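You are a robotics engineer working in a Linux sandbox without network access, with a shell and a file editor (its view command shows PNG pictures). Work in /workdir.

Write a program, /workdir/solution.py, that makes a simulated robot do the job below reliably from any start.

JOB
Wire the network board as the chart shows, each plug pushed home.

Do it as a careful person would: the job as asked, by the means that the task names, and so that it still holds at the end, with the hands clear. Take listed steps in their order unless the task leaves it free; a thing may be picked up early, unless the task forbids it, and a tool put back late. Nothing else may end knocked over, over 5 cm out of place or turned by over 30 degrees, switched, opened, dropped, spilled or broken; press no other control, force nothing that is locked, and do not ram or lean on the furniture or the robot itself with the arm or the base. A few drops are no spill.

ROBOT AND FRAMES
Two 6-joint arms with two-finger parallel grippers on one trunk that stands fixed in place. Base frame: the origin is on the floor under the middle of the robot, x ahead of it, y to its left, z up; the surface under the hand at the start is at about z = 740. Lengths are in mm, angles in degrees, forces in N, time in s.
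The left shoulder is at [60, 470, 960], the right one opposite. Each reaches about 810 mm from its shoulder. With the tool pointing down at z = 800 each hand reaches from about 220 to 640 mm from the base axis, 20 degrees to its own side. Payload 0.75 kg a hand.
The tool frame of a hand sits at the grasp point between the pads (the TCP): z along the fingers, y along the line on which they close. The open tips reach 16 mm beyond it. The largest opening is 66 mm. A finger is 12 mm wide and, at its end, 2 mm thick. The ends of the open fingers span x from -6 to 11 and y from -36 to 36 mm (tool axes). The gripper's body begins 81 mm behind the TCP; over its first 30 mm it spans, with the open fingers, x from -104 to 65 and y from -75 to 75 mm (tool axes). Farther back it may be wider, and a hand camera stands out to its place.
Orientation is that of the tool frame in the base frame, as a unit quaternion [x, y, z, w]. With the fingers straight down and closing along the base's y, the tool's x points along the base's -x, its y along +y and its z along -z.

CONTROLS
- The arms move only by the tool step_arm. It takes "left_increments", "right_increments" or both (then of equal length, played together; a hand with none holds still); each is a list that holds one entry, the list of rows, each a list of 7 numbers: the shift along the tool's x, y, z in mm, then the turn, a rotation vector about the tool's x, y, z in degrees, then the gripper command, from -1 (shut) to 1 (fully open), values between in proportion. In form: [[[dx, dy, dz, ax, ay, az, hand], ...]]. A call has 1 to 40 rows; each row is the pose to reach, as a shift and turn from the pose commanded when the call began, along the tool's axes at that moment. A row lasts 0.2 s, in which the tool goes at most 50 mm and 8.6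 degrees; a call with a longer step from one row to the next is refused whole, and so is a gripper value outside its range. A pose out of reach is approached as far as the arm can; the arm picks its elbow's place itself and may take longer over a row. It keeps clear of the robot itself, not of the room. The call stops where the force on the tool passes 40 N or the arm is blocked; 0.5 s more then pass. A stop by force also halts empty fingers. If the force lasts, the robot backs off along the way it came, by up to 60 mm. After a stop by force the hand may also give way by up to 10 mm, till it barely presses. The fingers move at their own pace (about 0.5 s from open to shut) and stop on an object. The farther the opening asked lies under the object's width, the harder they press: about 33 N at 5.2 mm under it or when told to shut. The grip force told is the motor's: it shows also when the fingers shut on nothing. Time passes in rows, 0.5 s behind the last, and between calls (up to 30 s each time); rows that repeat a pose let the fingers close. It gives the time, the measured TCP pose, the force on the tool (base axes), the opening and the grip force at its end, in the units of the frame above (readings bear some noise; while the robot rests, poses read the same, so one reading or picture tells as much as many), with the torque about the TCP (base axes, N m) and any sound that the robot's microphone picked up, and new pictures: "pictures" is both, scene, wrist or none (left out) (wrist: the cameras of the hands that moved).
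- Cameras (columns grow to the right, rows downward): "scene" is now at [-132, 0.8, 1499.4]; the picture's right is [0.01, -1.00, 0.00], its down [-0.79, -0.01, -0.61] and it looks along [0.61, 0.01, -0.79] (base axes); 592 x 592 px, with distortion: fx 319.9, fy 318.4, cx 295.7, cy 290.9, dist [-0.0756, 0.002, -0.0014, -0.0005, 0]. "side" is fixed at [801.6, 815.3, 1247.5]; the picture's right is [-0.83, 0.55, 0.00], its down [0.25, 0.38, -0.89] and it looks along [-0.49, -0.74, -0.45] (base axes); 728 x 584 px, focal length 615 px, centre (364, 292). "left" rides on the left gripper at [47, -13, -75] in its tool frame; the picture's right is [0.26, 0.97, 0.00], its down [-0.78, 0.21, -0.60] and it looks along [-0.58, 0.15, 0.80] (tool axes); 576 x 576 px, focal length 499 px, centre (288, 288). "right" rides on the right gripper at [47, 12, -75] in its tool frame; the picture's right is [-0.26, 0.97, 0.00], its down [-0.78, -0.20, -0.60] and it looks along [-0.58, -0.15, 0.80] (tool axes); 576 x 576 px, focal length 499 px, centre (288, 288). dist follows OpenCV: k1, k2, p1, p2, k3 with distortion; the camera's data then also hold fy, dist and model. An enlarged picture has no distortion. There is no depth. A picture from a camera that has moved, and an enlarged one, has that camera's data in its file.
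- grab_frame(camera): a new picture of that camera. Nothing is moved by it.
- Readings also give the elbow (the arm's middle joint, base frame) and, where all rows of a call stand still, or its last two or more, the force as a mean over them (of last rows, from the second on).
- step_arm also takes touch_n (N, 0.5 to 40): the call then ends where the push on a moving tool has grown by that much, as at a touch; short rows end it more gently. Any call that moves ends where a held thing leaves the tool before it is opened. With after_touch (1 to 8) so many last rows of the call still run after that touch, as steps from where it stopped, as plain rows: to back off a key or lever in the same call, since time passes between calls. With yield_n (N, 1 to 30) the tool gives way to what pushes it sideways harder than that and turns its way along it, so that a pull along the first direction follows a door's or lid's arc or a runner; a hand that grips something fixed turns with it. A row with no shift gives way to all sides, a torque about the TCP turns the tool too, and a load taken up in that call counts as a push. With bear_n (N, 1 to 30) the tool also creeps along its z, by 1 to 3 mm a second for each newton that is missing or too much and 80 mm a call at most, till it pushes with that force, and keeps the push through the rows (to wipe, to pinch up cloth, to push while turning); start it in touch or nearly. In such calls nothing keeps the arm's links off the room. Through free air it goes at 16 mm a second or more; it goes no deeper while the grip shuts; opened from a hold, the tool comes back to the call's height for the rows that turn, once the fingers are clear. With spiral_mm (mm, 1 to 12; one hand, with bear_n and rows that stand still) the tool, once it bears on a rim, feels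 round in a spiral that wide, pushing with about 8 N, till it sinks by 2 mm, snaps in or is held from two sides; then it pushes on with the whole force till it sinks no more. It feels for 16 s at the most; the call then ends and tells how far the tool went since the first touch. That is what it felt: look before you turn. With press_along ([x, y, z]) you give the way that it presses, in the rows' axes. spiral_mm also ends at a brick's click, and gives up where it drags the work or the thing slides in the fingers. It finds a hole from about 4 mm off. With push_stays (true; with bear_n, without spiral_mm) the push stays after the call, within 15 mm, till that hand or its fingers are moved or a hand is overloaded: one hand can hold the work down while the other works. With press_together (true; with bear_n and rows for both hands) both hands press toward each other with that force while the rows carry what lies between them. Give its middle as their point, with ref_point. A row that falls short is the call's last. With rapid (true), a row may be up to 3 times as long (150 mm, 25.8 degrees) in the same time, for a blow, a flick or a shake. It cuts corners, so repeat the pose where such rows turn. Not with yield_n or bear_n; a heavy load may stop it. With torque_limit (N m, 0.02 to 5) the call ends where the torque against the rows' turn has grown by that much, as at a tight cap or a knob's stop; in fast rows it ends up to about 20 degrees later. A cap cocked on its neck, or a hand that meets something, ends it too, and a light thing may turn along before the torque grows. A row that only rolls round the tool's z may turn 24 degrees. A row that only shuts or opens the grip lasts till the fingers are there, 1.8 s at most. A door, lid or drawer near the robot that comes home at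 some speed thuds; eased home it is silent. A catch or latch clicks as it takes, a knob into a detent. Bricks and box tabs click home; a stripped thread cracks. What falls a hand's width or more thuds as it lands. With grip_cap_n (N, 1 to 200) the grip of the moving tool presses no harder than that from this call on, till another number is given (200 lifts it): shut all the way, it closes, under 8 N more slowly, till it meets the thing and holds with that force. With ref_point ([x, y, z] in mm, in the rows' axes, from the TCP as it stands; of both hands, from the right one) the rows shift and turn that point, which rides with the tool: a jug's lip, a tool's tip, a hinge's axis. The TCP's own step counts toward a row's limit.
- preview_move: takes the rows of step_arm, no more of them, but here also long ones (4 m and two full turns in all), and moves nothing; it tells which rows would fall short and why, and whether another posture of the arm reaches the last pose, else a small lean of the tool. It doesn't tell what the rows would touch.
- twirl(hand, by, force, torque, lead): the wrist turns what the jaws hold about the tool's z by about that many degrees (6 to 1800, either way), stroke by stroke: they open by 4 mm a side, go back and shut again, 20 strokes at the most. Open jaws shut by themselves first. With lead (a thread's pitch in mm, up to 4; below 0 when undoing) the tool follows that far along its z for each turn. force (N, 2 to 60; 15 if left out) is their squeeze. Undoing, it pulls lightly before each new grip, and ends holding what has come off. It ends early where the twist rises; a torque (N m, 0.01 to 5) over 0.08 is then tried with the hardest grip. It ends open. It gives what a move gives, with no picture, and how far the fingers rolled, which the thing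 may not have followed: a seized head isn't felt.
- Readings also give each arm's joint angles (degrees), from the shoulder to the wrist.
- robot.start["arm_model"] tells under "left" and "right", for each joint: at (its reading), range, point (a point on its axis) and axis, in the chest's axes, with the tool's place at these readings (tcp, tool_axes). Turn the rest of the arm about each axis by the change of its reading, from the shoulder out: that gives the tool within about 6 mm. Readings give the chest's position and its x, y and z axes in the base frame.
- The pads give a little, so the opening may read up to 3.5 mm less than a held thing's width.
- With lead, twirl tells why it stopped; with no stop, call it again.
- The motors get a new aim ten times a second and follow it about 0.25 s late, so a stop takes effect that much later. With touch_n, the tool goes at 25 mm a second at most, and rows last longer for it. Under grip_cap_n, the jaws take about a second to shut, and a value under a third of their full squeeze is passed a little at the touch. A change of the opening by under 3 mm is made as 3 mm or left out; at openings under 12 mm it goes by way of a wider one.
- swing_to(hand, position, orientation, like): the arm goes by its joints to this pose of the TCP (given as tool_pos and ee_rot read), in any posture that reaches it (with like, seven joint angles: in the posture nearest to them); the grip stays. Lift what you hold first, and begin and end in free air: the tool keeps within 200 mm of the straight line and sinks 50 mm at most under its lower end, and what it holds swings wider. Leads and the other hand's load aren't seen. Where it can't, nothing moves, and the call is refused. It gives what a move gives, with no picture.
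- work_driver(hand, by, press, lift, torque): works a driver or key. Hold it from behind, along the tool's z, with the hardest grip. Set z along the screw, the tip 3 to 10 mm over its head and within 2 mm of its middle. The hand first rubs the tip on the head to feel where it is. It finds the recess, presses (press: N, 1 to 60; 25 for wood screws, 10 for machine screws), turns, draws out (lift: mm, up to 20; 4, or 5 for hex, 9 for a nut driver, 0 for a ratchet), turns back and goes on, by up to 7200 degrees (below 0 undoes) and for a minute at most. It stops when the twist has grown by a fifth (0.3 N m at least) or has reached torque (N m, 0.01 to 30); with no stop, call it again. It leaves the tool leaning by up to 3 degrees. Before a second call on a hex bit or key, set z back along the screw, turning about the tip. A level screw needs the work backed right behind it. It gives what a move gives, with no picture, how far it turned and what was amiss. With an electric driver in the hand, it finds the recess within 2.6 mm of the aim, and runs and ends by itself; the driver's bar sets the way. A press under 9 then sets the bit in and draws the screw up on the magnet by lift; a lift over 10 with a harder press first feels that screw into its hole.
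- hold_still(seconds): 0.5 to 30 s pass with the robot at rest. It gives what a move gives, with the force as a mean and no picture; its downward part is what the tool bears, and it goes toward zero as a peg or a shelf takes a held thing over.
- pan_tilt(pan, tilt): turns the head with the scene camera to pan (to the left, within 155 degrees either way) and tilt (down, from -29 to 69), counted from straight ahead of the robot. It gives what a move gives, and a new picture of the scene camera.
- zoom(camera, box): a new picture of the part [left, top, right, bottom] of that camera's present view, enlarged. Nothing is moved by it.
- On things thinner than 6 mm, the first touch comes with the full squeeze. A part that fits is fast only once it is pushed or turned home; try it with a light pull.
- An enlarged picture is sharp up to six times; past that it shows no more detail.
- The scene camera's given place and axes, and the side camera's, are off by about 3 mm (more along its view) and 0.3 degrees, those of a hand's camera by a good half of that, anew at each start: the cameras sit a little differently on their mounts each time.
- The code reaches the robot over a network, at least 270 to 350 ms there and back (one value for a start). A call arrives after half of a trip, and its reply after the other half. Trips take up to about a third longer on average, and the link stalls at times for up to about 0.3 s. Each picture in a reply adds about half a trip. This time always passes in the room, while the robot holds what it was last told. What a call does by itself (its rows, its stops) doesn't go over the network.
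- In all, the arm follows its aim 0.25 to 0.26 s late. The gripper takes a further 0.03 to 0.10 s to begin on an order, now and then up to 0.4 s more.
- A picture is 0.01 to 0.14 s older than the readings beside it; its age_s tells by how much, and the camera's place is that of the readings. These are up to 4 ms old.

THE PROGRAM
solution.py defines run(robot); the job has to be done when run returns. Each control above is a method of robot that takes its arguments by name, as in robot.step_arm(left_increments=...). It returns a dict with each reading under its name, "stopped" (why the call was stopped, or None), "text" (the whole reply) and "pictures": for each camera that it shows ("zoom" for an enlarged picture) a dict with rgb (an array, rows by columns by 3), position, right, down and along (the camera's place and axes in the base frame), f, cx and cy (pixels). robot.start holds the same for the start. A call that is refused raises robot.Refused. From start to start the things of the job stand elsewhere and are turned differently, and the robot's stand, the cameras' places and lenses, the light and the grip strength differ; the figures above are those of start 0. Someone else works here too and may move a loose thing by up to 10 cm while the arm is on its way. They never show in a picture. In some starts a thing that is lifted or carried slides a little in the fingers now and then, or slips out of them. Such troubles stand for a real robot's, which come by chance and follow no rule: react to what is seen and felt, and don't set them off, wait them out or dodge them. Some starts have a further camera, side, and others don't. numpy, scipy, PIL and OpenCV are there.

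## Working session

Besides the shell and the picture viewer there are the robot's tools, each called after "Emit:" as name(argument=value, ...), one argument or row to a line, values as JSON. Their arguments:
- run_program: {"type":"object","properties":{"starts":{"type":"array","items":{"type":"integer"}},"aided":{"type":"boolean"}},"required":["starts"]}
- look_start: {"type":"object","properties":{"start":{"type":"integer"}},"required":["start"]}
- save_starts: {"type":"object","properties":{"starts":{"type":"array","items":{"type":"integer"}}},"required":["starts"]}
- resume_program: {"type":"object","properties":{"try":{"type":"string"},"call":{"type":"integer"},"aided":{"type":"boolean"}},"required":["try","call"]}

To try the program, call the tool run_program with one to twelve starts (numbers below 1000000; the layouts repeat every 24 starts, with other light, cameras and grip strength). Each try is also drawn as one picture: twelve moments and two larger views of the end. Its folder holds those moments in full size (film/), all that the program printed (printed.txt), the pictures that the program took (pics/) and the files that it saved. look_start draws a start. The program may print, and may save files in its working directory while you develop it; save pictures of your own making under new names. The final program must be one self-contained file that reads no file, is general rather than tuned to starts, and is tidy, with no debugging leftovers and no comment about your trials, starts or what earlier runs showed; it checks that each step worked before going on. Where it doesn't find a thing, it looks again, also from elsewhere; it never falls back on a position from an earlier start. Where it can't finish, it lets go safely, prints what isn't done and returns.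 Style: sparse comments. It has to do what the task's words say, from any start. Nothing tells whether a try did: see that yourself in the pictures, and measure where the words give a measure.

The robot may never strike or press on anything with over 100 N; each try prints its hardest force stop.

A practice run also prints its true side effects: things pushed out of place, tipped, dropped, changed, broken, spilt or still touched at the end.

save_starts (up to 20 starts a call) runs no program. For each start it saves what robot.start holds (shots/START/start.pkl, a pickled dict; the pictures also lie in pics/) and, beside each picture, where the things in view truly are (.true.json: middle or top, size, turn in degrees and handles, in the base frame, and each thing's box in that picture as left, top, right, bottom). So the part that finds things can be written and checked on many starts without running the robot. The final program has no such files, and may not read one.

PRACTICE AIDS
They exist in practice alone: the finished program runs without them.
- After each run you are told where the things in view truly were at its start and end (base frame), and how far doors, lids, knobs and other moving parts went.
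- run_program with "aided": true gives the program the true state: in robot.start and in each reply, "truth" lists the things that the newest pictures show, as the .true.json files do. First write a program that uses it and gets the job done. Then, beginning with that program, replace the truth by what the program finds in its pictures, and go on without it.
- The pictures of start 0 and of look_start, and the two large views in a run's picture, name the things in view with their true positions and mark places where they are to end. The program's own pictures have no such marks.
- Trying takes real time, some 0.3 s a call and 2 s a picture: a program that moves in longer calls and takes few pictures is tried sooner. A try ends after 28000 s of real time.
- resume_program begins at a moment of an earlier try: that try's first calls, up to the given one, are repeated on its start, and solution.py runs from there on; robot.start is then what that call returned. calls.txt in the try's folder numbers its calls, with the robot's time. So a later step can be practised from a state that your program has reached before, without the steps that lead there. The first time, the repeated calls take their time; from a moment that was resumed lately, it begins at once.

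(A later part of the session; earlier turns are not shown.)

```bash
cd /workdir && cat src/e_skills.py src/f_survey.py dev/e8.py dev/e10.py dev/rec.py build.sh
```

```text
# ---------------------------------------------------------------- handling plugs

def park(arm):
    if arm.pose[2, 3] < 850:
        arm.rise(870 - arm.pose[2, 3])
    arm.travel(shift(320, 430 * arm.outward, 1000) @ aim(0, 0), pace=45)


def settle(arm, tool, within, tries=3):
    for _ in range(tries):
        arm.glide(tool, pace=5)
        if norm(arm.pose[:3, 3] - tool[:3, 3]) < within or arm.read("force")[2] > 10:
            break


def locate(views, shape, guess, reach, spread, rolls=(0,), yaws=(0,)):
    """Fits a plug to hand pictures, starting within reach (pixels) of the guess in the last of them."""
    view, middle = views[-1], shift(-shape.body / 2)
    field, fits = gradients(view, 2), []
    for roll in rolls:
        def place(x):
            return guess @ middle @ twist(x) @ turn(x=roll) @ inverse(middle)

        starts = []
        for yaw in yaws:
            in_camera = inverse(view.pose) @ place([0, 0, 0, 0, 0, yaw])
            score, moved = slide(view, field, shape.edges(view, in_camera), in_camera, reach)
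            move = np.r_[moved / view.focal * (in_camera @ middle)[2, 3], 0] @ view.pose[:3, :3].T @ guess[:3, :3]
            starts.append((score, [*move, 0, 0, yaw]))
        fits.append(Fit(views, shape.edges, place, spread, max(starts)[1], (8, 6, 4, 3, 3), noise=2.5))
    best = max(fits, key=Fit.support)
    note('locate', cams=[v.pose for v in views], plug=best.pose, guess=guess, net=shape is NETWORK)  #D
    log('  locate', [round(f.support(), 2) for f in fits], [round(best.support(k), 2) for k in range(3)], len(best.hit), ypr(inverse(guess) @ best.pose))  #D
    return best


class Load:
    """A plug in an arm's fingers; `held` is its pose in the tool frame."""

    def __init__(self, arm, shape, pose):
        self.arm, self.shape, self.held = arm, shape, inverse(arm.pose) @ pose

    @property
    def pose(self):
        return self.arm.pose @ self.held

    @property
    def pitch(self):
        return np.degrees(np.arctan2(self.held[2, 0], -self.held[0, 0]))

    @property
    def upright(self):
        """Whether the fingers hold it across the side that lies level in the socket."""
        return self.shape is POWER or 12.9 < self.arm.read("opening") < 14.8

    @property
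    def roll(self):
        return 90 if self.shape is NETWORK and self.upright else 0

    def tool(self, pose):
        return pose @ inverse(self.held)

    def feel(self):
        if not self.shape.width - 2.6 < self.arm.read("opening") < self.shape.height - 0.2:
            raise Setback("the plug is not square in the fingers")

    def square(self):
        """Closing fingers centre the plug between them and turn it parallel to their pads."""
        middle = shift(-self.shape.body / 2)
        x, _, z = (self.held @ middle)[:3, 3]
        self.held = shift(x, 0, z) @ inverse(aim(0, self.pitch)) @ inverse(middle)

    def check(self, view):
        """Measures how the plug sits, allowing for a slip if need be, and masks it in the view."""
        self.feel()
        fit = locate([view], self.shape, self.pose, 6, [1, 0.3, 1, 0.3, 1, 0.3], [self.roll])
        slipped = locate([view], self.shape, self.pose, 30, [4, 0.3, 4, 0.3, 10, 0.3], [self.roll])
        if slipped.support() > fit.support() + 0.1:
            fit = slipped
        if fit.support() < 0.35:
            raise Setback("the plug is not seen in the fingers")
        self.held = inverse(self.arm.pose) @ fit.pose @ turn(x=-self.roll)
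        for _, outline in self.shape.hulls(view, inverse(view.pose) @ fit.pose):
            view.hide(outline)


def pick(arm, shape, pose, pitch, lean):
    def over(back, up):
        return level(pose, shape) @ turn(x=lean) @ shift(-back, 0, up) @ hold(shape, pitch)

    rolls = range(0, 180, 30) if shape is NETWORK else [0]
    arm.set_grip(PICK_OPENING + 8)
    views = [arm.travel(over(20, 100), over(20, 40), look=True, rest=1)]
    fit = locate(views, shape, pose, 60, [10, 10, 4, 10, 4, 12], rolls, (-12, 0, 12))
    if fit.support() < 0.45:
        raise Setback("the plug is not where it was seen")
    pose = level(fit.pose, shape)
    arm.set_grip(PICK_OPENING)
    views.append(arm.glide(over(2, 15), look=True, rest=1))
    fit = locate(views, shape, pose, 12, [3, 3, 4, 10, 5, 4], rolls)
    if fit.support() < 0.45:
        raise Setback("the plug has moved")
    pose = fit.pose
    settle(arm, over(0, 0), 1.0)
    arm.jaws(0, rest=4)
    load = Load(arm, shape, pose)
    load.square()
    log('shut', arm.read('opening'), ypr(inverse(over(0, 0)) @ arm.pose), ypr(pose))  #D
    load.feel()
    load.check(arm.glide(over(0, 50), pace=12, afresh=True, look=True, rest=1))
    return load


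def lay_down(load, pose):
    arm = load.arm
    arm.rise(40)
    arm.travel(shift(z=70) @ load.tool(pose), shift(z=12) @ load.tool(pose), pace=25)
    load.feel()
    settle(arm, load.tool(pose), 2.0, 2)
    arm.jaws(PICK_OPENING)
    arm.glide(shift(z=50) @ arm.pose, pace=12, afresh=True)


def regrip(load, helper, pitch, way=1):
    """The other hand takes a network plug by its nose, turns it upright and hands it back."""
    arm, shape = load.arm, load.shape
    roll = 0 if load.upright else 90 * way
    meeting = shift(345, 40 * arm.outward, 880) @ turn(z=-110 * arm.outward)
    by_nose = shift(18) @ aim(180, 90) @ shift(-3)
    arm.rise(40)
    arm.travel(load.tool(meeting), pace=25)
    load.feel()
    pose = load.pose
    helper.set_grip(PICK_OPENING + 8)
    views = [helper.travel(pose @ shift(90, 0, 30) @ by_nose, pose @ shift(35) @ by_nose, look=True, rest=1)]
    pose = locate(views, shape, pose, 50, [5, 5, 5, 1, 2, 1.5], [load.roll]).pose @ turn(x=-load.roll)
    helper.set_grip(PICK_OPENING)
    views.append(helper.glide(pose @ shift(12) @ by_nose, look=True, rest=1))
    fit = locate(views, shape, pose, 12, [3, 3, 3, 1, 1, 1], [load.roll])
    if fit.support() < 0.35:
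        raise Setback("the other hand does not see the plug")
    pose = fit.pose @ turn(x=-load.roll)
    settle(helper, pose @ by_nose, 1.0)
    between = pose @ inverse(load.pose)
    helper.jaws(0, rest=4)
    log('nose', helper.read('opening'), ypr(inverse(pose @ by_nose) @ helper.pose), arm.joints, helper.joints)  #D
    if helper.read("opening") < 4:
        raise Setback("the other hand missed the plug's nose")
    in_helper = inverse(helper.pose) @ between @ load.pose
    arm.jaws(PICK_OPENING + 8)
    steps = np.linspace(0, 1, 13)[1:]
    path = [helper.joints]
    for share in (1 - np.cos(np.pi * steps)) / 2:
        path.append(helper.solve(pose @ turn(x=roll * share) @ inverse(in_helper), path[-1]))
    helper.follow(path[1:])
    pose = inverse(between) @ helper.pose @ in_helper @ turn(x=-roll)
    by_body = hold(shape, pitch, depth=10)
    views = [arm.glide(pose @ shift(-4, 0, 16) @ by_body, look=True, rest=1)]
    pose = locate(views, shape, pose, 30, [3, 3, 3, 2, 2, 2], [90]).pose @ turn(x=-90)
    views.append(arm.glide(pose @ by_body, look=True, rest=1))
    fit = locate(views, shape, pose, 8, [2, 2, 2, 2, 2, 2], [90])
    pose = fit.pose @ turn(x=-90)
    settle(arm, pose @ by_body, 1.2, 2)
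    arm.jaws(0, rest=4)
    load = Load(arm, shape, pose)
    load.square()
    log('regrip', arm.read('opening'), ypr(inverse(pose @ by_body) @ arm.pose), helper.joints)  #D
    helper.jaws(PICK_OPENING)
    helper.glide(helper.pose @ shift(z=-70), pace=20, afresh=True)
    load.feel()
    return load


class Press:
    """Presses by commanding each soft joint beyond where it stands, as far as its share of the force asks."""

    def __init__(self, arm, point):
        self.arm, self.joints = arm, arm.joints
        _, axes, points = arm.chain(self.joints)
        self.levers = np.cross(axes, point - points) / 1000

    def command(self, force, joints=None):
        joints = self.joints if joints is None else joints
        return self.arm.chain(joints - self.arm.offsets + np.clip(GIVE * (self.levers @ force), -7, 7))[0]


def brace(arm, tool):
    """Sets the shut fingertips on a box, ready to hold the board."""
    arm.set_grip(0)
    arm.travel(shift(z=70) @ tool, shift(z=10) @ tool)
    try:
        arm.glide(shift(z=-20) @ tool, pace=3, touch_n=5)
    except Setback:
        pass
    log('brace', (arm.pose - tool)[:3, 3], carry(inverse(arm.rig.board), tool[:3, 3]), arm.joints)  #D
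    return Press(arm, (arm.pose @ FINGERTIP)[:3, 3])


def line_up(load, socket):
    """Brings the plug's nose before the socket; gives the socket's pose as this hand sees it."""
    arm, rig = load.arm, load.arm.rig
    target = socket_pose(rig.board, socket)
    for gap, rise in ((30, 20), (10, 0), (4, 0)):
        view = arm.glide(load.tool(target @ shift(-load.shape.nose - gap, 0, rise)), look=True, rest=1)
        load.check(view)
        before = inverse(target) @ load.pose  #D
        fit = rig.sight_board(arm, view, wide=gap > 20)
        target = socket_pose(fit.pose, socket)
        log('board', fit.support(), fit.support(socket), (fit.part == socket).sum(), ypr(before), ypr(inverse(target) @ load.pose))  #D
        note('ins', cam=arm.pose @ arm.mount, plug=load.pose @ turn(x=load.roll), board=fit.pose, net=load.shape is NETWORK)  #D
        if gap < 20 and fit.support(socket) < 0.4:
            raise Setback("the socket is not seen")
    settle(arm, load.tool(target @ shift(-load.shape.nose - 2)), 0.7, 4)
    return target


def push_home(load, target, holder):
    """Pushes harder and harder, against the other hand's pull, till the plug snaps in."""
    arm, rig, axis = load.arm, load.arm.rig, target[:3, 0]
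    arm.glide(load.tool(target @ shift(3 - load.shape.nose)), pace=2)
    holder.arm.send([holder.command((0, 0, -force)) for force in (6, 12, 18, 24)])
    pusher, trim, snapped = Press(arm, target[:3, 3]), np.zeros(3), False

    def press(forces):
        joints = arm.solve(load.tool(target @ shift(min(depth, 1))), pusher.joints)
        rig.play({arm: [pusher.command(axis * force + trim * min(1, force / 10), joints) for force in forces],
                  holder.arm: [holder.command((0, 0, -26) - axis * 0.6 * force) for force in forces]})

    depth = (inverse(target) @ load.pose)[0, 3]
    for force in (4, 8, 12, 15, 18, 21, 24, 26, 28, 30, 32, 34):
        press([force - 2, force - 1, force, force, force])
        snapped = "snap" in rig.now["text"]
        depth, felt = (inverse(target) @ load.pose)[0, 3], arm.read("mean force")
        log('push', force, ypr(inverse(target) @ load.pose), felt.round(), trim.round(), (holder.arm.pose - holder.arm.chain(holder.joints)[0])[:3, 3].round(1), holder.arm.read('mean force').round())  #D
        if snapped or depth > 5 or (force >= 18 and depth < 1 - load.shape.nose):
            break
        trim = np.clip(trim + 0.3 * (felt - axis * (felt @ axis)), -6, 6)
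    press(np.linspace(force, 0, 5)[1:])
    holder.arm.send([holder.command((0, 0, -force)) for force in (16, 8, 0)])
    return snapped


# ---------------------------------------------------------------- looking over the table

MAP_CORNER, MAP_SIZE = np.array([100, -650]), (620, 1300)  # the top view has one pixel to the millimetre
MAP_POINTS = np.dstack([np.indices(MAP_SIZE).transpose(1, 2, 0) + MAP_CORNER, np.full(MAP_SIZE, TABLE_Z + 6)])


def scene_views(rig):
    """Enlarged pictures of the head's camera that together show the table before the robot."""
    scene = rig.scene
    corners = [(x, y, z) for x, z in ((205, TABLE_Z), (670, TABLE_Z + 40)) for y in (-590, 590)]
    pixels = scene.project(corners)
    (left, top), (right, bottom) = np.clip([pixels.min(0), pixels.max(0)], 0, len(scene.rgb) - 1).astype(int).tolist()
    side = bottom - top
    lefts = np.linspace(left, right - side, int(np.ceil((right - left) / (side - 12)))).astype(int).tolist()
    return [View(rig.call("zoom", camera="scene", box=[x, top, x + side, bottom])["pictures"]["zoom"]) for x in lefts]


def fit_board(views, place):
    fit = Fit(views, lambda *_: BOARD, lambda x: board_pose(place + x), [30, 30, 10], None, (8, 6, 4, 3, 3))
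    return place + fit.x, fit.support()


def find_board(views):
    """Tries the board's edges at every place and heading; gives the best (x, y, heading) and its support."""
    edges = BOARD.only(slice(None, None, 3))
    spots = np.array([(x, y, 0) for x in range(360, 680, 5) for y in range(-200, 201, 5)])
    scores = {yaw: np.zeros(len(spots)) for yaw in np.arange(-18, 18.1, 1.5)}
    for view in views:
        field = np.ascontiguousarray(gradients(view, 3).transpose(1, 2, 0))
        for yaw, score in scores.items():
            _, normal = edges.seen(view, inverse(view.pose) @ board_pose((510, 0, yaw)))
            (a, b), either = normal.T, edges.sign == 0
            weights = np.stack([edges.sign * a, edges.sign * b, either * (a * a - b * b), either * 2 * a * b], 1)
            for point, weight in zip(carry(board_pose((0, 0, yaw)), edges.points), weights):
                score += sample(field, view.project(spots + point)) @ weight
    best = sorted(scores, key=lambda yaw: -scores[yaw].max())[:3]
    return max((fit_board(views, np.r_[spots[scores[yaw].argmax(), :2], yaw]) for yaw in best), key=lambda fit: fit[1])


def colours_at(views, points):
    """The colour of each point in the view that has it nearest its middle, and whether any view shows it."""
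    colours, best = np.zeros(points.shape, np.float32), np.zeros(points.shape[:-1], np.float32)
    for view in views:
        pixels = view.project(points)
        inside = sample(cv2.distanceTransform(np.uint8(view.free), cv2.DIST_L1, 3), pixels)
        colours[inside > best] = sample(view.rgb, pixels)[inside > best]
        best = np.maximum(best, inside)
    return colours, best > 0


def setup(rb):
    rig = Rig(rb)
    b = [t for t in rb.start['truth'] if t['name'] == 'network board'][0]
    B = shift(*b['centre'][:2], 740) @ turn(z=b['yaw'] + 90) @ shift(-69)
    rig.state[12:] = *B[:2, 3], b['yaw'] + 90
    for arm in rig.arms[::-1]:
        s = arm.outward
        for k, (p, y, pt) in enumerate([((-100, 200, 110), 0, 25), ((-100, 270, 110), -30, 25), ((-70, 90, 80), 10, 30)]):
            v = arm.travel(rig.board @ shift(p[0], p[1] * s, p[2]) @ aim(y * s, pt), look=True, rest=1)
            if k == 0:
                ok = arm.find_mount(); v = arm.view(rig.now['pictures'][arm.side])
            f = rig.sight_board(arm, v, wide=True); log(arm.side, ok, f.support(), arm.offsets, rig.state[12:])
        park(arm)
    return rig
def lead_truth(rb, name, n=0):
    T = rb.grab_frame(camera='scene')['truth']
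    i = [i for i, t in enumerate(T) if t['name'].startswith(name)][n]; o = []
    for t in T[i + 1:i + 3]:
        if 'plug' not in t['name']: break
        c = np.array(t['centre']); e = min((np.array(k) for k in T[i]['corners']), key=lambda k: norm(k - c))
        o.append(shift(*c) @ turn(z=heading(c - e)) @ shift(13))
    return sorted(o, key=lambda P: -P[0, 3])
def tr(rb, p): return min(([t['centre'], t['tilt']] for t in rb.truth if 'plug' in t['name']), key=lambda t: norm(t[0] - p), default=0), [(t['centre'][:2], t['yaw']) for t in rb.truth if 'board' in t['name']]
def insert(rb, load, other, socket):
    arm, rig = load.arm, load.arm.rig
    So = socket_pose(rig.board, socket)
    arm.rise(25); arm.travel(load.tool(So @ shift(-70, 0, 45)), pace=25)
    hold_ = brace(other, brace_pose(other, socket, load.tool(So)))
    So = line_up(load, socket); u = So[:3, 0]
    log('READY', socket, ypr(inverse(So) @ load.pose), load.pitch, arm.joints); note('ready', state=rig.state, So=So, held=load.held, cmd=[a.command for a in rig.arms], hj=hold_.joints, hl=hold_.levers, mounts=[a.mount for a in rig.arms], socket=socket, side=arm.side)
    try: ok = push_home(load, So, hold_)
    except Setback: ok = 'stop'
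    arm.send([], rest=1, look=True); log('end', ok, ypr(inverse(So) @ load.pose), tr(rb, So[:3, 3]))
    arm.jaws(30); v = arm.glide(shift(-15, 0, 40) @ arm.pose, afresh=True, look=True, rest=1)
    other.glide(shift(z=30) @ other.pose, afresh=True)
    rig.cover[12:, 12:] += np.diag([25, 25, 1]); rig.sight_board(arm, v, wide=True)
    park(other); park(arm)
def main(rb):
    rig = setup(rb); L, R = rig.arms
    for name, k, S, arm, other, socket in (('black', 0, POWER, R, L, 8), ('blue', 0, NETWORK, L, R, 2)):
        try:
            P = lead_truth(rb, name)[k]; pp = push_pitches(arm, S, socket_pose(rig.board, socket)); g = grips(arm, S, P, pp if S is POWER else REGRIP_PITCHES); log('=====', name, socket, ypr(P), pp, g[:2])
            load = pick(arm, S, P, *g[0][1:])
            if S is NETWORK: load = regrip(load, other, pp[0], 1 if rig.state[13] > 0 else -1)
            insert(rb, load, other, socket)
        except Setback as e:
            log('SETBACK', e); arm.jaws(30); other.jaws(30); park(other); park(arm)


def main(rb):
    rig = Rig(rb)
    for arm in rig.arms: park(arm)
    rig.scene = View(rig.call('pan_tilt', pan=0, tilt=52)['pictures']['scene'])
    V = scene_views(rig); log(find_board(V))


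import pickle, time, traceback
np.set_printoptions(suppress=True, linewidth=200, precision=2, legacy='1.25')
class Rec:
    def __init__(s, robot):
        s.r = robot; s.log = []; s.start = robot.start; s.Refused = robot.Refused; s.n = 0; s.truth = robot.start.get('truth'); s.notes = []
        s.keep('start', {}, robot.start)
    def keep(s, name, kw, r):
        d = {k: v for k, v in r.items() if k != 'pictures'}
        d['pictures'] = {c: {k: v for k, v in p.items() if k != 'rgb'} for c, p in (r.get('pictures') or {}).items()}
        s.log.append((s.n, name, kw, d))
        if r.get('truth'): s.truth = r['truth']
        if 'time_s' in r: s.t = r['time_s']
    def __getattr__(s, name):
        f = getattr(s.r, name)
        def g(**kw):
            s.n += 1
            r = f(**kw)
            s.keep(name, kw, r)
            for l in r['text'].split('\n'):
                if 'time_s' in r and not l.startswith(('time_s', 'left_', 'right_', 'chest', 'head pan', 'left joints allow', 'right joints allow', 'stops so far')): log('  >>', l)
            return r
        return g
def log(*a):
    print(f'[{REC.n} {REC.t:.0f}s]', *[round(float(x), 2) if isinstance(x, (float, np.floating)) else x for x in a], file=LOGF, flush=True)
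def ypr(P): return np.r_[P[:3, 3], Rotation.from_matrix(P[:3, :3]).as_euler('ZYX', degrees=True)].round(1)
def note(tag, **kw):
    REC.notes.append((REC.n, tag, kw))
_main = globals().get('main') or run
def run(robot):
    global REC, LOGF
    REC = Rec(robot); LOGF = open('log.txt', 'w'); t = time.time()
    try: _main(REC)
    except Exception: log(traceback.format_exc()); print(traceback.format_exc()[-600:])
    finally:
        pickle.dump(REC.log, open('log.pkl', 'wb')); pickle.dump(REC.notes, open('notes.pkl', 'wb')); log('real', time.time() - t, 'cpu', time.process_time())
#!/bin/bash
# build.sh [extra dev files]: src + extras + recorder
cd /workdir; cat src/*.py "$@" dev/rec.py > solution.py; python -c "import solution"
```

Emit:
run_program(
  starts=[26,27,29,30,32,33,34,37,39,40,42,44],
  aided=true,
)

```text
start 26: the program ran to its end; ended at 13 s after 7 calls; force stops 0; side effects: none; picture: runs/018_start26/film.png
truly, at the start (base frame, mm): network board middle [578.0, 64.0, 815.0], turned -91.0 degrees; blue network lead middle [437.0, 257.0, 751.0]; network plug middle [413.0, 386.0, 747.0], turned 33.0 degrees; network plug middle [453.0, 389.0, 747.0], turned 28.0 degrees; yellow network lead middle [361.0, 227.0, 746.0]; network plug middle [334.0, 357.0, 747.0], turned 33.0 degrees; network plug middle [374.0, 360.0, 747.0], turned 22.0 degrees; green network lead middle [326.0, 174.0, 751.0]; network plug middle [253.0, 286.0, 748.0], turned 107.0 degrees; network plug middle [290.0, 301.0, 747.0], turned 37.0 degrees; black power lead middle [334.0, -280.0, 743.0]; power plug middle [323.0, -150.0, 745.0], turned -1.0 degrees; power plug middle [363.0, -151.0, 745.0], turned -1.0 degrees; black power lead middle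 [230.0, -295.0, 742.0]; power plug middle [233.0, -164.0, 745.0], turned -8.0 degrees; power plug middle [273.0, -170.0, 745.0], turned -8.0 degrees
truly, at the end (base frame, mm): network board middle [578.0, 64.0, 815.0], turned -91.0 degrees; blue network lead middle [437.0, 257.0, 751.0]; network plug middle [413.0, 386.0, 747.0], turned 33.0 degrees; network plug middle [453.0, 389.0, 747.0], turned 28.0 degrees; yellow network lead middle [361.0, 227.0, 746.0]; network plug middle [334.0, 357.0, 747.0], turned 33.0 degrees; network plug middle [374.0, 360.0, 747.0], turned 22.0 degrees; green network lead middle [326.0, 174.0, 751.0]; network plug middle [253.0, 286.0, 748.0], turned 107.0 degrees; network plug middle [290.0, 301.0, 747.0], turned 37.0 degrees; black power lead middle [334.0, -280.0, 743.0]; power plug middle [323.0, -150.0, 745.0], turned -1.0 degrees; power plug middle [363.0, -151.0, 745.0], turned -1.0 degrees; black power lead middle [230.0, -295.0, 742.0]; power plug middle [233.0, -164.0, 745.0], turned -8.0 degrees; power plug middle [273.0, -170.0, 745.0], turned -8.0 degrees

start 27: the program ran to its end; ended at 11 s after 7 calls; force stops 0; side effects: none; picture: runs/018_start27/film.png
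truly, at the start (base frame, mm): network board middle [576.0, 63.0, 815.0], turned -87.0 degrees; blue network lead middle [429.0, 270.0, 751.0]; network plug middle [417.0, 402.0, 747.0], turned 28.0 degrees; network plug middle [457.0, 401.0, 747.0], turned 23.0 degrees; yellow network lead middle [311.0, 151.0, 746.0]; network plug middle [326.0, 283.0, 747.0], turned -42.0 degrees; network plug middle [364.0, 274.0, 747.0], turned 4.0 degrees; green network lead middle [261.0, 199.0, 749.0]; network plug middle [243.0, 330.0, 748.0], turned 31.0 degrees; network plug middle [283.0, 331.0, 747.0], turned 24.0 degrees; black power lead middle [345.0, -278.0, 744.0]; power plug middle [325.0, -148.0, 745.0], turned 1.0 degrees; power plug middle [364.0, -148.0, 745.0], turned 1.0 degrees; black power lead middle [318.0, -334.0, 743.0]; power plug middle [250.0, -223.0, 745.0], turned 25.0 degrees; power plug middle [287.0, -206.0, 745.0], turned 25.0 degrees
truly, at the end (base frame, mm): network board middle [576.0, 63.0, 815.0], turned -87.0 degrees; blue network lead middle [429.0, 270.0, 751.0]; network plug middle [417.0, 402.0, 747.0], turned 28.0 degrees; network plug middle [457.0, 401.0, 747.0], turned 23.0 degrees; yellow network lead middle [311.0, 151.0, 746.0]; network plug middle [326.0, 283.0, 747.0], turned -42.0 degrees; network plug middle [364.0, 274.0, 747.0], turned 4.0 degrees; green network lead middle [261.0, 199.0, 749.0]; network plug middle [243.0, 330.0, 748.0], turned 31.0 degrees; network plug middle [283.0, 331.0, 747.0], turned 24.0 degrees; black power lead middle [345.0, -278.0, 744.0]; power plug middle [325.0, -148.0, 745.0], turned 1.0 degrees; power plug middle [364.0, -148.0, 745.0], turned 1.0 degrees; black power lead middle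 [318.0, -334.0, 743.0]; power plug middle [250.0, -223.0, 745.0], turned 25.0 degrees; power plug middle [287.0, -206.0, 745.0], turned 25.0 degrees

start 29: the program ran to its end; ended at 12 s after 7 calls; force stops 0; side effects: none; picture: runs/018_start29/film.png
truly, at the start (base frame, mm): network board middle [596.0, 49.0, 815.0], turned -92.0 degrees; blue network lead middle [482.0, 281.0, 751.0]; network plug middle [439.0, 405.0, 747.0], turned 42.0 degrees; network plug middle [478.0, 414.0, 747.0], turned 36.0 degrees; yellow network lead middle [360.0, 269.0, 750.0]; network plug middle [334.0, 399.0, 747.0], turned 32.0 degrees; network plug middle [373.0, 401.0, 747.0], turned 25.0 degrees; green network lead middle [271.0, 268.0, 751.0]; network plug middle [238.0, 396.0, 748.0], turned 37.0 degrees; network plug middle [277.0, 402.0, 747.0], turned 30.0 degrees; black power lead middle [337.0, -278.0, 744.0]; power plug middle [324.0, -148.0, 745.0], turned 0.0 degrees; power plug middle [364.0, -148.0, 745.0], turned 0.0 degrees; black power lead middle [278.0, -213.0, 743.0]; power plug middle [246.0, -86.0, 745.0], turned 8.0 degrees; power plug middle [285.0, -81.0, 745.0], turned 8.0 degrees
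truly, at the end (base frame, mm): network board middle [596.0, 49.0, 815.0], turned -92.0 degrees; blue network lead middle [482.0, 281.0, 751.0]; network plug middle [439.0, 405.0, 747.0], turned 42.0 degrees; network plug middle [478.0, 414.0, 747.0], turned 36.0 degrees; yellow network lead middle [360.0, 269.0, 750.0]; network plug middle [334.0, 399.0, 747.0], turned 32.0 degrees; network plug middle [373.0, 401.0, 747.0], turned 25.0 degrees; green network lead middle [271.0, 268.0, 751.0]; network plug middle [238.0, 396.0, 748.0], turned 37.0 degrees; network plug middle [277.0, 402.0, 747.0], turned 30.0 degrees; black power lead middle [337.0, -278.0, 744.0]; power plug middle [324.0, -148.0, 745.0], turned 0.0 degrees; power plug middle [364.0, -148.0, 745.0], turned 0.0 degrees; black power lead middle [278.0, -213.0, 743.0]; power plug middle [246.0, -86.0, 745.0], turned 8.0 degrees; power plug middle [285.0, -81.0, 745.0], turned 8.0 degrees

start 30: the program ran to its end; ended at 12 s after 7 calls; force stops 0; side effects: none; picture: runs/018_start30/film.png
truly, at the start (base frame, mm): network board middle [560.0, -21.0, 815.0], turned -89.0 degrees; blue network lead middle [455.0, 275.0, 744.0]; network plug middle [418.0, 402.0, 747.0], turned 43.0 degrees; network plug middle [457.0, 409.0, 747.0], turned 46.0 degrees; yellow network lead middle [311.0, 142.0, 752.0]; network plug middle [328.0, 272.0, 748.0], turned -11.0 degrees; network plug middle [367.0, 264.0, 747.0], turned 9.0 degrees; green network lead middle [328.0, 266.0, 745.0]; network plug middle [265.0, 384.0, 747.0], turned 11.0 degrees; network plug middle [303.0, 398.0, 747.0], turned 45.0 degrees; black power lead middle [337.0, -278.0, 743.0]; power plug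 middle [323.0, -148.0, 745.0], turned 0.0 degrees; power plug middle [363.0, -148.0, 745.0], turned 0.0 degrees; black power lead middle [242.0, -284.0, 743.0]; power plug middle [250.0, -154.0, 745.0], turned -10.0 degrees; power plug middle [289.0, -161.0, 745.0], turned -10.0 degrees
truly, at the end (base frame, mm): network board middle [560.0, -21.0, 815.0], turned -89.0 degrees; blue network lead middle [455.0, 275.0, 744.0]; network plug middle [418.0, 402.0, 747.0], turned 43.0 degrees; network plug middle [457.0, 409.0, 747.0], turned 46.0 degrees; yellow network lead middle [311.0, 142.0, 752.0]; network plug middle [328.0, 272.0, 748.0], turned -11.0 degrees; network plug middle [367.0, 264.0, 747.0], turned 9.0 degrees; green network lead middle [328.0, 266.0, 745.0]; network plug middle [265.0, 384.0, 747.0], turned 11.0 degrees; network plug middle [303.0, 398.0, 747.0], turned 45.0 degrees; black power lead middle [337.0, -278.0, 743.0]; power plug middle [323.0, -148.0, 745.0], turned 0.0 degrees; power plug middle [363.0, -148.0, 745.0], turned 0.0 degrees; black power lead middle [242.0, -284.0, 743.0]; power plug middle [250.0, -154.0, 745.0], turned -10.0 degrees; power plug middle [289.0, -161.0, 745.0], turned -10.0 degrees

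start 32: the program ran to its end; ended at 12 s after 7 calls; force stops 0; side effects: none; picture: runs/018_start32/film.png
truly, at the start (base frame, mm): network board middle [575.0, 40.0, 815.0], turned -94.0 degrees; blue network lead middle [470.0, 261.0, 744.0]; network plug middle [407.0, 378.0, 747.0], turned 57.0 degrees; network plug middle [445.0, 392.0, 747.0], turned 57.0 degrees; yellow network lead middle [344.0, 126.0, 750.0]; network plug middle [334.0, 258.0, 748.0], turned 25.0 degrees; network plug middle [374.0, 255.0, 747.0], turned 21.0 degrees; green network lead middle [270.0, 252.0, 751.0]; network plug middle [247.0, 382.0, 748.0], turned 33.0 degrees; network plug middle [287.0, 384.0, 747.0], turned 26.0 degrees; black power lead middle [330.0, -268.0, 743.0]; power plug middle [322.0, -137.0, 745.0], turned -3.0 degrees; power plug middle [362.0, -139.0, 745.0], turned -3.0 degrees; black power lead middle [246.0, -261.0, 743.0]; power plug middle [242.0, -131.0, 745.0], turned -4.0 degrees; power plug middle [282.0, -134.0, 745.0], turned -4.0 degrees
truly, at the end (base frame, mm): network board middle [575.0, 40.0, 815.0], turned -94.0 degrees; blue network lead middle [470.0, 261.0, 744.0]; network plug middle [407.0, 378.0, 747.0], turned 57.0 degrees; network plug middle [445.0, 392.0, 747.0], turned 57.0 degrees; yellow network lead middle [344.0, 126.0, 750.0]; network plug middle [334.0, 258.0, 748.0], turned 25.0 degrees; network plug middle [374.0, 255.0, 747.0], turned 21.0 degrees; green network lead middle [270.0, 252.0, 751.0]; network plug middle [247.0, 382.0, 748.0], turned 33.0 degrees; network plug middle [287.0, 384.0, 747.0], turned 26.0 degrees; black power lead middle [330.0, -268.0, 743.0]; power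 plug middle [322.0, -137.0, 745.0], turned -3.0 degrees; power plug middle [362.0, -139.0, 745.0], turned -3.0 degrees; black power lead middle [246.0, -261.0, 743.0]; power plug middle [242.0, -131.0, 745.0], turned -4.0 degrees; power plug middle [282.0, -134.0, 745.0], turned -4.0 degrees

start 33: the program ran to its end; ended at 12 s after 7 calls; force stops 0; side effects: none; picture: runs/018_start33/film.png
truly, at the start (base frame, mm): network board middle [578.0, 52.0, 815.0], turned -86.0 degrees; blue network lead middle [412.0, 252.0, 751.0]; network plug middle [403.0, 384.0, 747.0], turned 26.0 degrees; network plug middle [443.0, 382.0, 747.0], turned 22.0 degrees; yellow network lead middle [355.0, 244.0, 745.0]; network plug middle [331.0, 375.0, 747.0], turned -26.0 degrees; network plug middle [371.0, 377.0, 747.0], turned 23.0 degrees; green network lead middle [294.0, 272.0, 749.0]; network plug middle [245.0, 395.0, 748.0], turned 44.0 degrees; network plug middle [284.0, 405.0, 747.0], turned 36.0 degrees; black power lead middle [338.0, -278.0, 744.0]; power plug middle [324.0, -148.0, 745.0], turned 0.0 degrees; power plug middle [364.0, -148.0, 745.0], turned 0.0 degrees; black power lead middle [268.0, -256.0, 743.0]; power plug middle [237.0, -129.0, 745.0], turned 8.0 degrees; power plug middle [277.0, -124.0, 745.0], turned 8.0 degrees
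truly, at the end (base frame, mm): network board middle [578.0, 52.0, 815.0], turned -86.0 degrees; blue network lead middle [412.0, 252.0, 751.0]; network plug middle [403.0, 384.0, 747.0], turned 26.0 degrees; network plug middle [443.0, 382.0, 747.0], turned 22.0 degrees; yellow network lead middle [355.0, 244.0, 745.0]; network plug middle [331.0, 375.0, 747.0], turned -26.0 degrees; network plug middle [371.0, 377.0, 747.0], turned 23.0 degrees; green network lead middle [294.0, 272.0, 749.0]; network plug middle [245.0, 395.0, 748.0], turned 44.0 degrees; network plug middle [284.0, 405.0, 747.0], turned 36.0 degrees; black power lead middle [338.0, -278.0, 744.0]; power plug middle [324.0, -148.0, 745.0], turned 0.0 degrees; power plug middle [364.0, -148.0, 745.0], turned 0.0 degrees; black power lead middle [268.0, -256.0, 743.0]; power plug middle [237.0, -129.0, 745.0], turned 8.0 degrees; power plug middle [277.0, -124.0, 745.0], turned 8.0 degrees

start 34: the program ran to its end; ended at 12 s after 7 calls; force stops 0; side effects: none; picture: runs/018_start34/film.png
truly, at the start (base frame, mm): network board middle [573.0, 53.0, 815.0], turned -95.0 degrees; blue network lead middle [448.0, 267.0, 751.0]; network plug middle [400.0, 389.0, 747.0], turned 44.0 degrees; network plug middle [438.0, 400.0, 747.0], turned 39.0 degrees; yellow network lead middle [349.0, 192.0, 750.0]; network plug middle [330.0, 324.0, 747.0], turned 28.0 degrees; network plug middle [370.0, 323.0, 747.0], turned 21.0 degrees; green network lead middle [247.0, 271.0, 751.0]; network plug middle [267.0, 402.0, 748.0], turned 14.0 degrees; network plug middle [305.0, 391.0, 747.0], turned 7.0 degrees; black power lead middle [333.0, -303.0, 744.0]; power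 plug middle [324.0, -173.0, 745.0], turned 0.0 degrees; power plug middle [363.0, -174.0, 745.0], turned -1.0 degrees; black power lead middle [337.0, -288.0, 743.0]; power plug middle [249.0, -192.0, 745.0], turned 37.0 degrees; power plug middle [281.0, -168.0, 745.0], turned 36.0 degrees
truly, at the end (base frame, mm): network board middle [573.0, 53.0, 815.0], turned -95.0 degrees; blue network lead middle [448.0, 267.0, 751.0]; network plug middle [400.0, 389.0, 747.0], turned 44.0 degrees; network plug middle [438.0, 400.0, 747.0], turned 39.0 degrees; yellow network lead middle [349.0, 192.0, 750.0]; network plug middle [330.0, 324.0, 747.0], turned 28.0 degrees; network plug middle [370.0, 323.0, 747.0], turned 21.0 degrees; green network lead middle [247.0, 271.0, 751.0]; network plug middle [267.0, 402.0, 748.0], turned 14.0 degrees; network plug middle [305.0, 391.0, 747.0], turned 7.0 degrees; black power lead middle [333.0, -303.0, 744.0]; power plug middle [324.0, -173.0, 745.0], turned 0.0 degrees; power plug middle [363.0, -174.0, 745.0], turned -1.0 degrees; black power lead middle [337.0, -288.0, 743.0]; power plug middle [249.0, -192.0, 745.0], turned 37.0 degrees; power plug middle [281.0, -168.0, 745.0], turned 36.0 degrees

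start 37: the program ran to its end; ended at 12 s after 7 calls; force stops 0; side effects: none; picture: runs/018_start37/film.png
truly, at the start (base frame, mm): network board middle [571.0, -55.0, 815.0], turned -96.0 degrees; blue network lead middle [437.0, 241.0, 751.0]; network plug middle [418.0, 371.0, 747.0], turned 31.0 degrees; network plug middle [458.0, 373.0, 747.0], turned 26.0 degrees; yellow network lead middle [350.0, 210.0, 750.0]; network plug middle [327.0, 341.0, 748.0], turned 31.0 degrees; network plug middle [367.0, 342.0, 747.0], turned 23.0 degrees; green network lead middle [270.0, 165.0, 751.0]; network plug middle [236.0, 293.0, 748.0], turned 38.0 degrees; network plug middle [275.0, 298.0, 747.0], turned 30.0 degrees; black power lead middle [337.0, -278.0, 743.0]; power plug middle [323.0, -148.0, 745.0], turned 0.0 degrees; power plug middle [363.0, -148.0, 745.0], turned 0.0 degrees; black power lead middle [249.0, -311.0, 743.0]; power plug middle [233.0, -181.0, 745.0], turned 1.0 degrees; power plug middle [273.0, -180.0, 745.0], turned 1.0 degrees
truly, at the end (base frame, mm): network board middle [571.0, -55.0, 815.0], turned -96.0 degrees; blue network lead middle [437.0, 241.0, 751.0]; network plug middle [418.0, 371.0, 747.0], turned 31.0 degrees; network plug middle [458.0, 373.0, 747.0], turned 26.0 degrees; yellow network lead middle [350.0, 210.0, 750.0]; network plug middle [327.0, 341.0, 748.0], turned 31.0 degrees; network plug middle [367.0, 342.0, 747.0], turned 23.0 degrees; green network lead middle [270.0, 165.0, 751.0]; network plug middle [236.0, 293.0, 748.0], turned 38.0 degrees; network plug middle [275.0, 298.0, 747.0], turned 30.0 degrees; black power lead middle [337.0, -278.0, 743.0]; power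 plug middle [323.0, -148.0, 745.0], turned 0.0 degrees; power plug middle [363.0, -148.0, 745.0], turned 0.0 degrees; black power lead middle [249.0, -311.0, 743.0]; power plug middle [233.0, -181.0, 745.0], turned 1.0 degrees; power plug middle [273.0, -180.0, 745.0], turned 1.0 degrees

start 39: the program ran to its end; ended at 11 s after 7 calls; force stops 0; side effects: none; picture: runs/018_start39/film.png
truly, at the start (base frame, mm): network board middle [584.0, -40.0, 815.0], turned -92.0 degrees; blue network lead middle [388.0, 254.0, 745.0]; network plug middle [412.0, 384.0, 747.0], turned -44.0 degrees; network plug middle [450.0, 372.0, 747.0], turned 2.0 degrees; yellow network lead middle [342.0, 271.0, 746.0]; network plug middle [327.0, 403.0, 747.0], turned -25.0 degrees; network plug middle [367.0, 402.0, 747.0], turned 4.0 degrees; green network lead middle [297.0, 246.0, 750.0]; network plug middle [245.0, 368.0, 747.0], turned 44.0 degrees; network plug middle [283.0, 379.0, 747.0], turned 36.0 degrees; black power lead middle [335.0, -276.0, 743.0]; power plug middle [324.0, -146.0, 745.0], turned -2.0 degrees; power plug middle [364.0, -147.0, 745.0], turned -1.0 degrees; black power lead middle [243.0, -360.0, 743.0]; power plug middle [264.0, -231.0, 745.0], turned -15.0 degrees; power plug middle [302.0, -242.0, 745.0], turned -15.0 degrees
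truly, at the end (base frame, mm): network board middle [584.0, -40.0, 815.0], turned -92.0 degrees; blue network lead middle [388.0, 254.0, 745.0]; network plug middle [412.0, 384.0, 747.0], turned -44.0 degrees; network plug middle [450.0, 372.0, 747.0], turned 2.0 degrees; yellow network lead middle [342.0, 271.0, 746.0]; network plug middle [327.0, 403.0, 747.0], turned -25.0 degrees; network plug middle [367.0, 402.0, 747.0], turned 4.0 degrees; green network lead middle [297.0, 246.0, 750.0]; network plug middle [245.0, 368.0, 747.0], turned 44.0 degrees; network plug middle [283.0, 379.0, 747.0], turned 36.0 degrees; black power lead middle [335.0, -276.0, 743.0]; power plug middle [324.0, -146.0, 745.0], turned -2.0 degrees; power plug middle [364.0, -147.0, 745.0], turned -1.0 degrees; black power lead middle [243.0, -360.0, 743.0]; power plug middle [264.0, -231.0, 745.0], turned -15.0 degrees; power plug middle [302.0, -242.0, 745.0], turned -15.0 degrees

start 40: the program ran to its end; ended at 11 s after 7 calls; force stops 0; side effects: none; picture: runs/018_start40/film.png
truly, at the start (base frame, mm): network board middle [574.0, -10.0, 815.0], turned -95.0 degrees; blue network lead middle [467.0, 249.0, 751.0]; network plug middle [452.0, 381.0, 747.0], turned 29.0 degrees; network plug middle [492.0, 381.0, 747.0], turned 24.0 degrees; yellow network lead middle [388.0, 250.0, 751.0]; network plug middle [337.0, 372.0, 747.0], turned 45.0 degrees; network plug middle [376.0, 383.0, 747.0], turned 37.0 degrees; green network lead middle [280.0, 227.0, 751.0]; network plug middle [246.0, 355.0, 748.0], turned 38.0 degrees; network plug middle [286.0, 361.0, 747.0], turned 30.0 degrees; black power lead middle [340.0, -278.0, 743.0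]; power plug middle [324.0, -148.0, 745.0], turned 0.0 degrees; power plug middle [365.0, -148.0, 745.0], turned 1.0 degrees; black power lead middle [252.0, -245.0, 743.0]; power plug middle [235.0, -116.0, 745.0], turned 2.0 degrees; power plug middle [275.0, -115.0, 745.0], turned 2.0 degrees
truly, at the end (base frame, mm): network board middle [574.0, -10.0, 815.0], turned -95.0 degrees; blue network lead middle [467.0, 249.0, 751.0]; network plug middle [452.0, 381.0, 747.0], turned 29.0 degrees; network plug middle [492.0, 381.0, 747.0], turned 24.0 degrees; yellow network lead middle [388.0, 250.0, 751.0]; network plug middle [337.0, 372.0, 747.0], turned 45.0 degrees; network plug middle [376.0, 383.0, 747.0], turned 37.0 degrees; green network lead middle [280.0, 227.0, 751.0]; network plug middle [246.0, 355.0, 748.0], turned 38.0 degrees; network plug middle [286.0, 361.0, 747.0], turned 30.0 degrees; black power lead middle [340.0, -278.0, 743.0]; power plug middle [324.0, -148.0, 745.0], turned 0.0 degrees; power plug middle [365.0, -148.0, 745.0], turned 1.0 degrees; black power lead middle [252.0, -245.0, 743.0]; power plug middle [235.0, -116.0, 745.0], turned 2.0 degrees; power plug middle [275.0, -115.0, 745.0], turned 2.0 degrees

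start 42: the program ran to its end; ended at 13 s after 7 calls; force stops 0; side effects: none; picture: runs/018_start42/film.png
truly, at the start (base frame, mm): network board middle [587.0, 27.0, 815.0], turned -90.0 degrees; blue network lead middle [400.0, 294.0, 745.0]; network plug middle [435.0, 422.0, 747.0], turned -41.0 degrees; network plug middle [472.0, 405.0, 747.0], turned 1.0 degrees; yellow network lead middle [336.0, 247.0, 747.0]; network plug middle [330.0, 379.0, 748.0], turned 25.0 degrees; network plug middle [370.0, 376.0, 747.0], turned 13.0 degrees; green network lead middle [292.0, 242.0, 754.0]; network plug middle [250.0, 368.0, 747.0], turned 42.0 degrees; network plug middle [289.0, 375.0, 747.0], turned 22.0 degrees; black power lead middle [340.0, -278.0, 743.0]; power plug middle [324.0, -148.0, 745.0], turned 1.0 degrees; power plug middle [364.0, -148.0, 745.0], turned 1.0 degrees; black power lead middle [285.0, -252.0, 743.0]; power plug middle [249.0, -127.0, 745.0], turned 11.0 degrees; power plug middle [289.0, -120.0, 745.0], turned 12.0 degrees
truly, at the end (base frame, mm): network board middle [587.0, 27.0, 815.0], turned -90.0 degrees; blue network lead middle [400.0, 294.0, 745.0]; network plug middle [435.0, 422.0, 747.0], turned -41.0 degrees; network plug middle [472.0, 405.0, 747.0], turned 1.0 degrees; yellow network lead middle [336.0, 247.0, 747.0]; network plug middle [330.0, 379.0, 748.0], turned 25.0 degrees; network plug middle [370.0, 376.0, 747.0], turned 13.0 degrees; green network lead middle [292.0, 242.0, 754.0]; network plug middle [250.0, 368.0, 747.0], turned 42.0 degrees; network plug middle [289.0, 375.0, 747.0], turned 22.0 degrees; black power lead middle [340.0, -278.0, 743.0]; power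 plug middle [324.0, -148.0, 745.0], turned 1.0 degrees; power plug middle [364.0, -148.0, 745.0], turned 1.0 degrees; black power lead middle [285.0, -252.0, 743.0]; power plug middle [249.0, -127.0, 745.0], turned 11.0 degrees; power plug middle [289.0, -120.0, 745.0], turned 12.0 degrees

start 44: the program ran to its end; ended at 12 s after 7 calls; force stops 0; side effects: none; picture: runs/018_start44/film.png
truly, at the start (base frame, mm): network board middle [575.0, 44.0, 815.0], turned -87.0 degrees; blue network lead middle [411.0, 264.0, 751.0]; network plug middle [407.0, 396.0, 747.0], turned 24.0 degrees; network plug middle [446.0, 392.0, 747.0], turned 19.0 degrees; yellow network lead middle [343.0, 263.0, 751.0]; network plug middle [332.0, 396.0, 747.0], turned 28.0 degrees; network plug middle [372.0, 393.0, 747.0], turned 14.0 degrees; green network lead middle [318.0, 188.0, 752.0]; network plug middle [246.0, 298.0, 747.0], turned 56.0 degrees; network plug middle [282.0, 317.0, 747.0], turned 41.0 degrees; black power lead middle [332.0, -258.0, 743.0]; power plug middle [324.0, -127.0, 745.0], turned -2.0 degrees; power plug middle [363.0, -129.0, 745.0], turned -2.0 degrees; black power lead middle [236.0, -177.0, 743.0]; power plug middle [251.0, -47.0, 745.0], turned -13.0 degrees; power plug middle [290.0, -56.0, 745.0], turned -12.0 degrees
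truly, at the end (base frame, mm): network board middle [575.0, 44.0, 815.0], turned -87.0 degrees; blue network lead middle [411.0, 264.0, 751.0]; network plug middle [407.0, 396.0, 747.0], turned 24.0 degrees; network plug middle [446.0, 392.0, 747.0], turned 19.0 degrees; yellow network lead middle [343.0, 263.0, 751.0]; network plug middle [332.0, 396.0, 747.0], turned 28.0 degrees; network plug middle [372.0, 393.0, 747.0], turned 14.0 degrees; green network lead middle [318.0, 188.0, 752.0]; network plug middle [246.0, 298.0, 747.0], turned 56.0 degrees; network plug middle [282.0, 317.0, 747.0], turned 41.0 degrees; black power lead middle [332.0, -258.0, 743.0]; power plug middle [324.0, -127.0, 745.0], turned -2.0 degrees; power plug middle [363.0, -129.0, 745.0], turned -2.0 degrees; black power lead middle [236.0, -177.0, 743.0]; power plug middle [251.0, -47.0, 745.0], turned -13.0 degrees; power plug middle [290.0, -56.0, 745.0], turned -12.0 degrees
```

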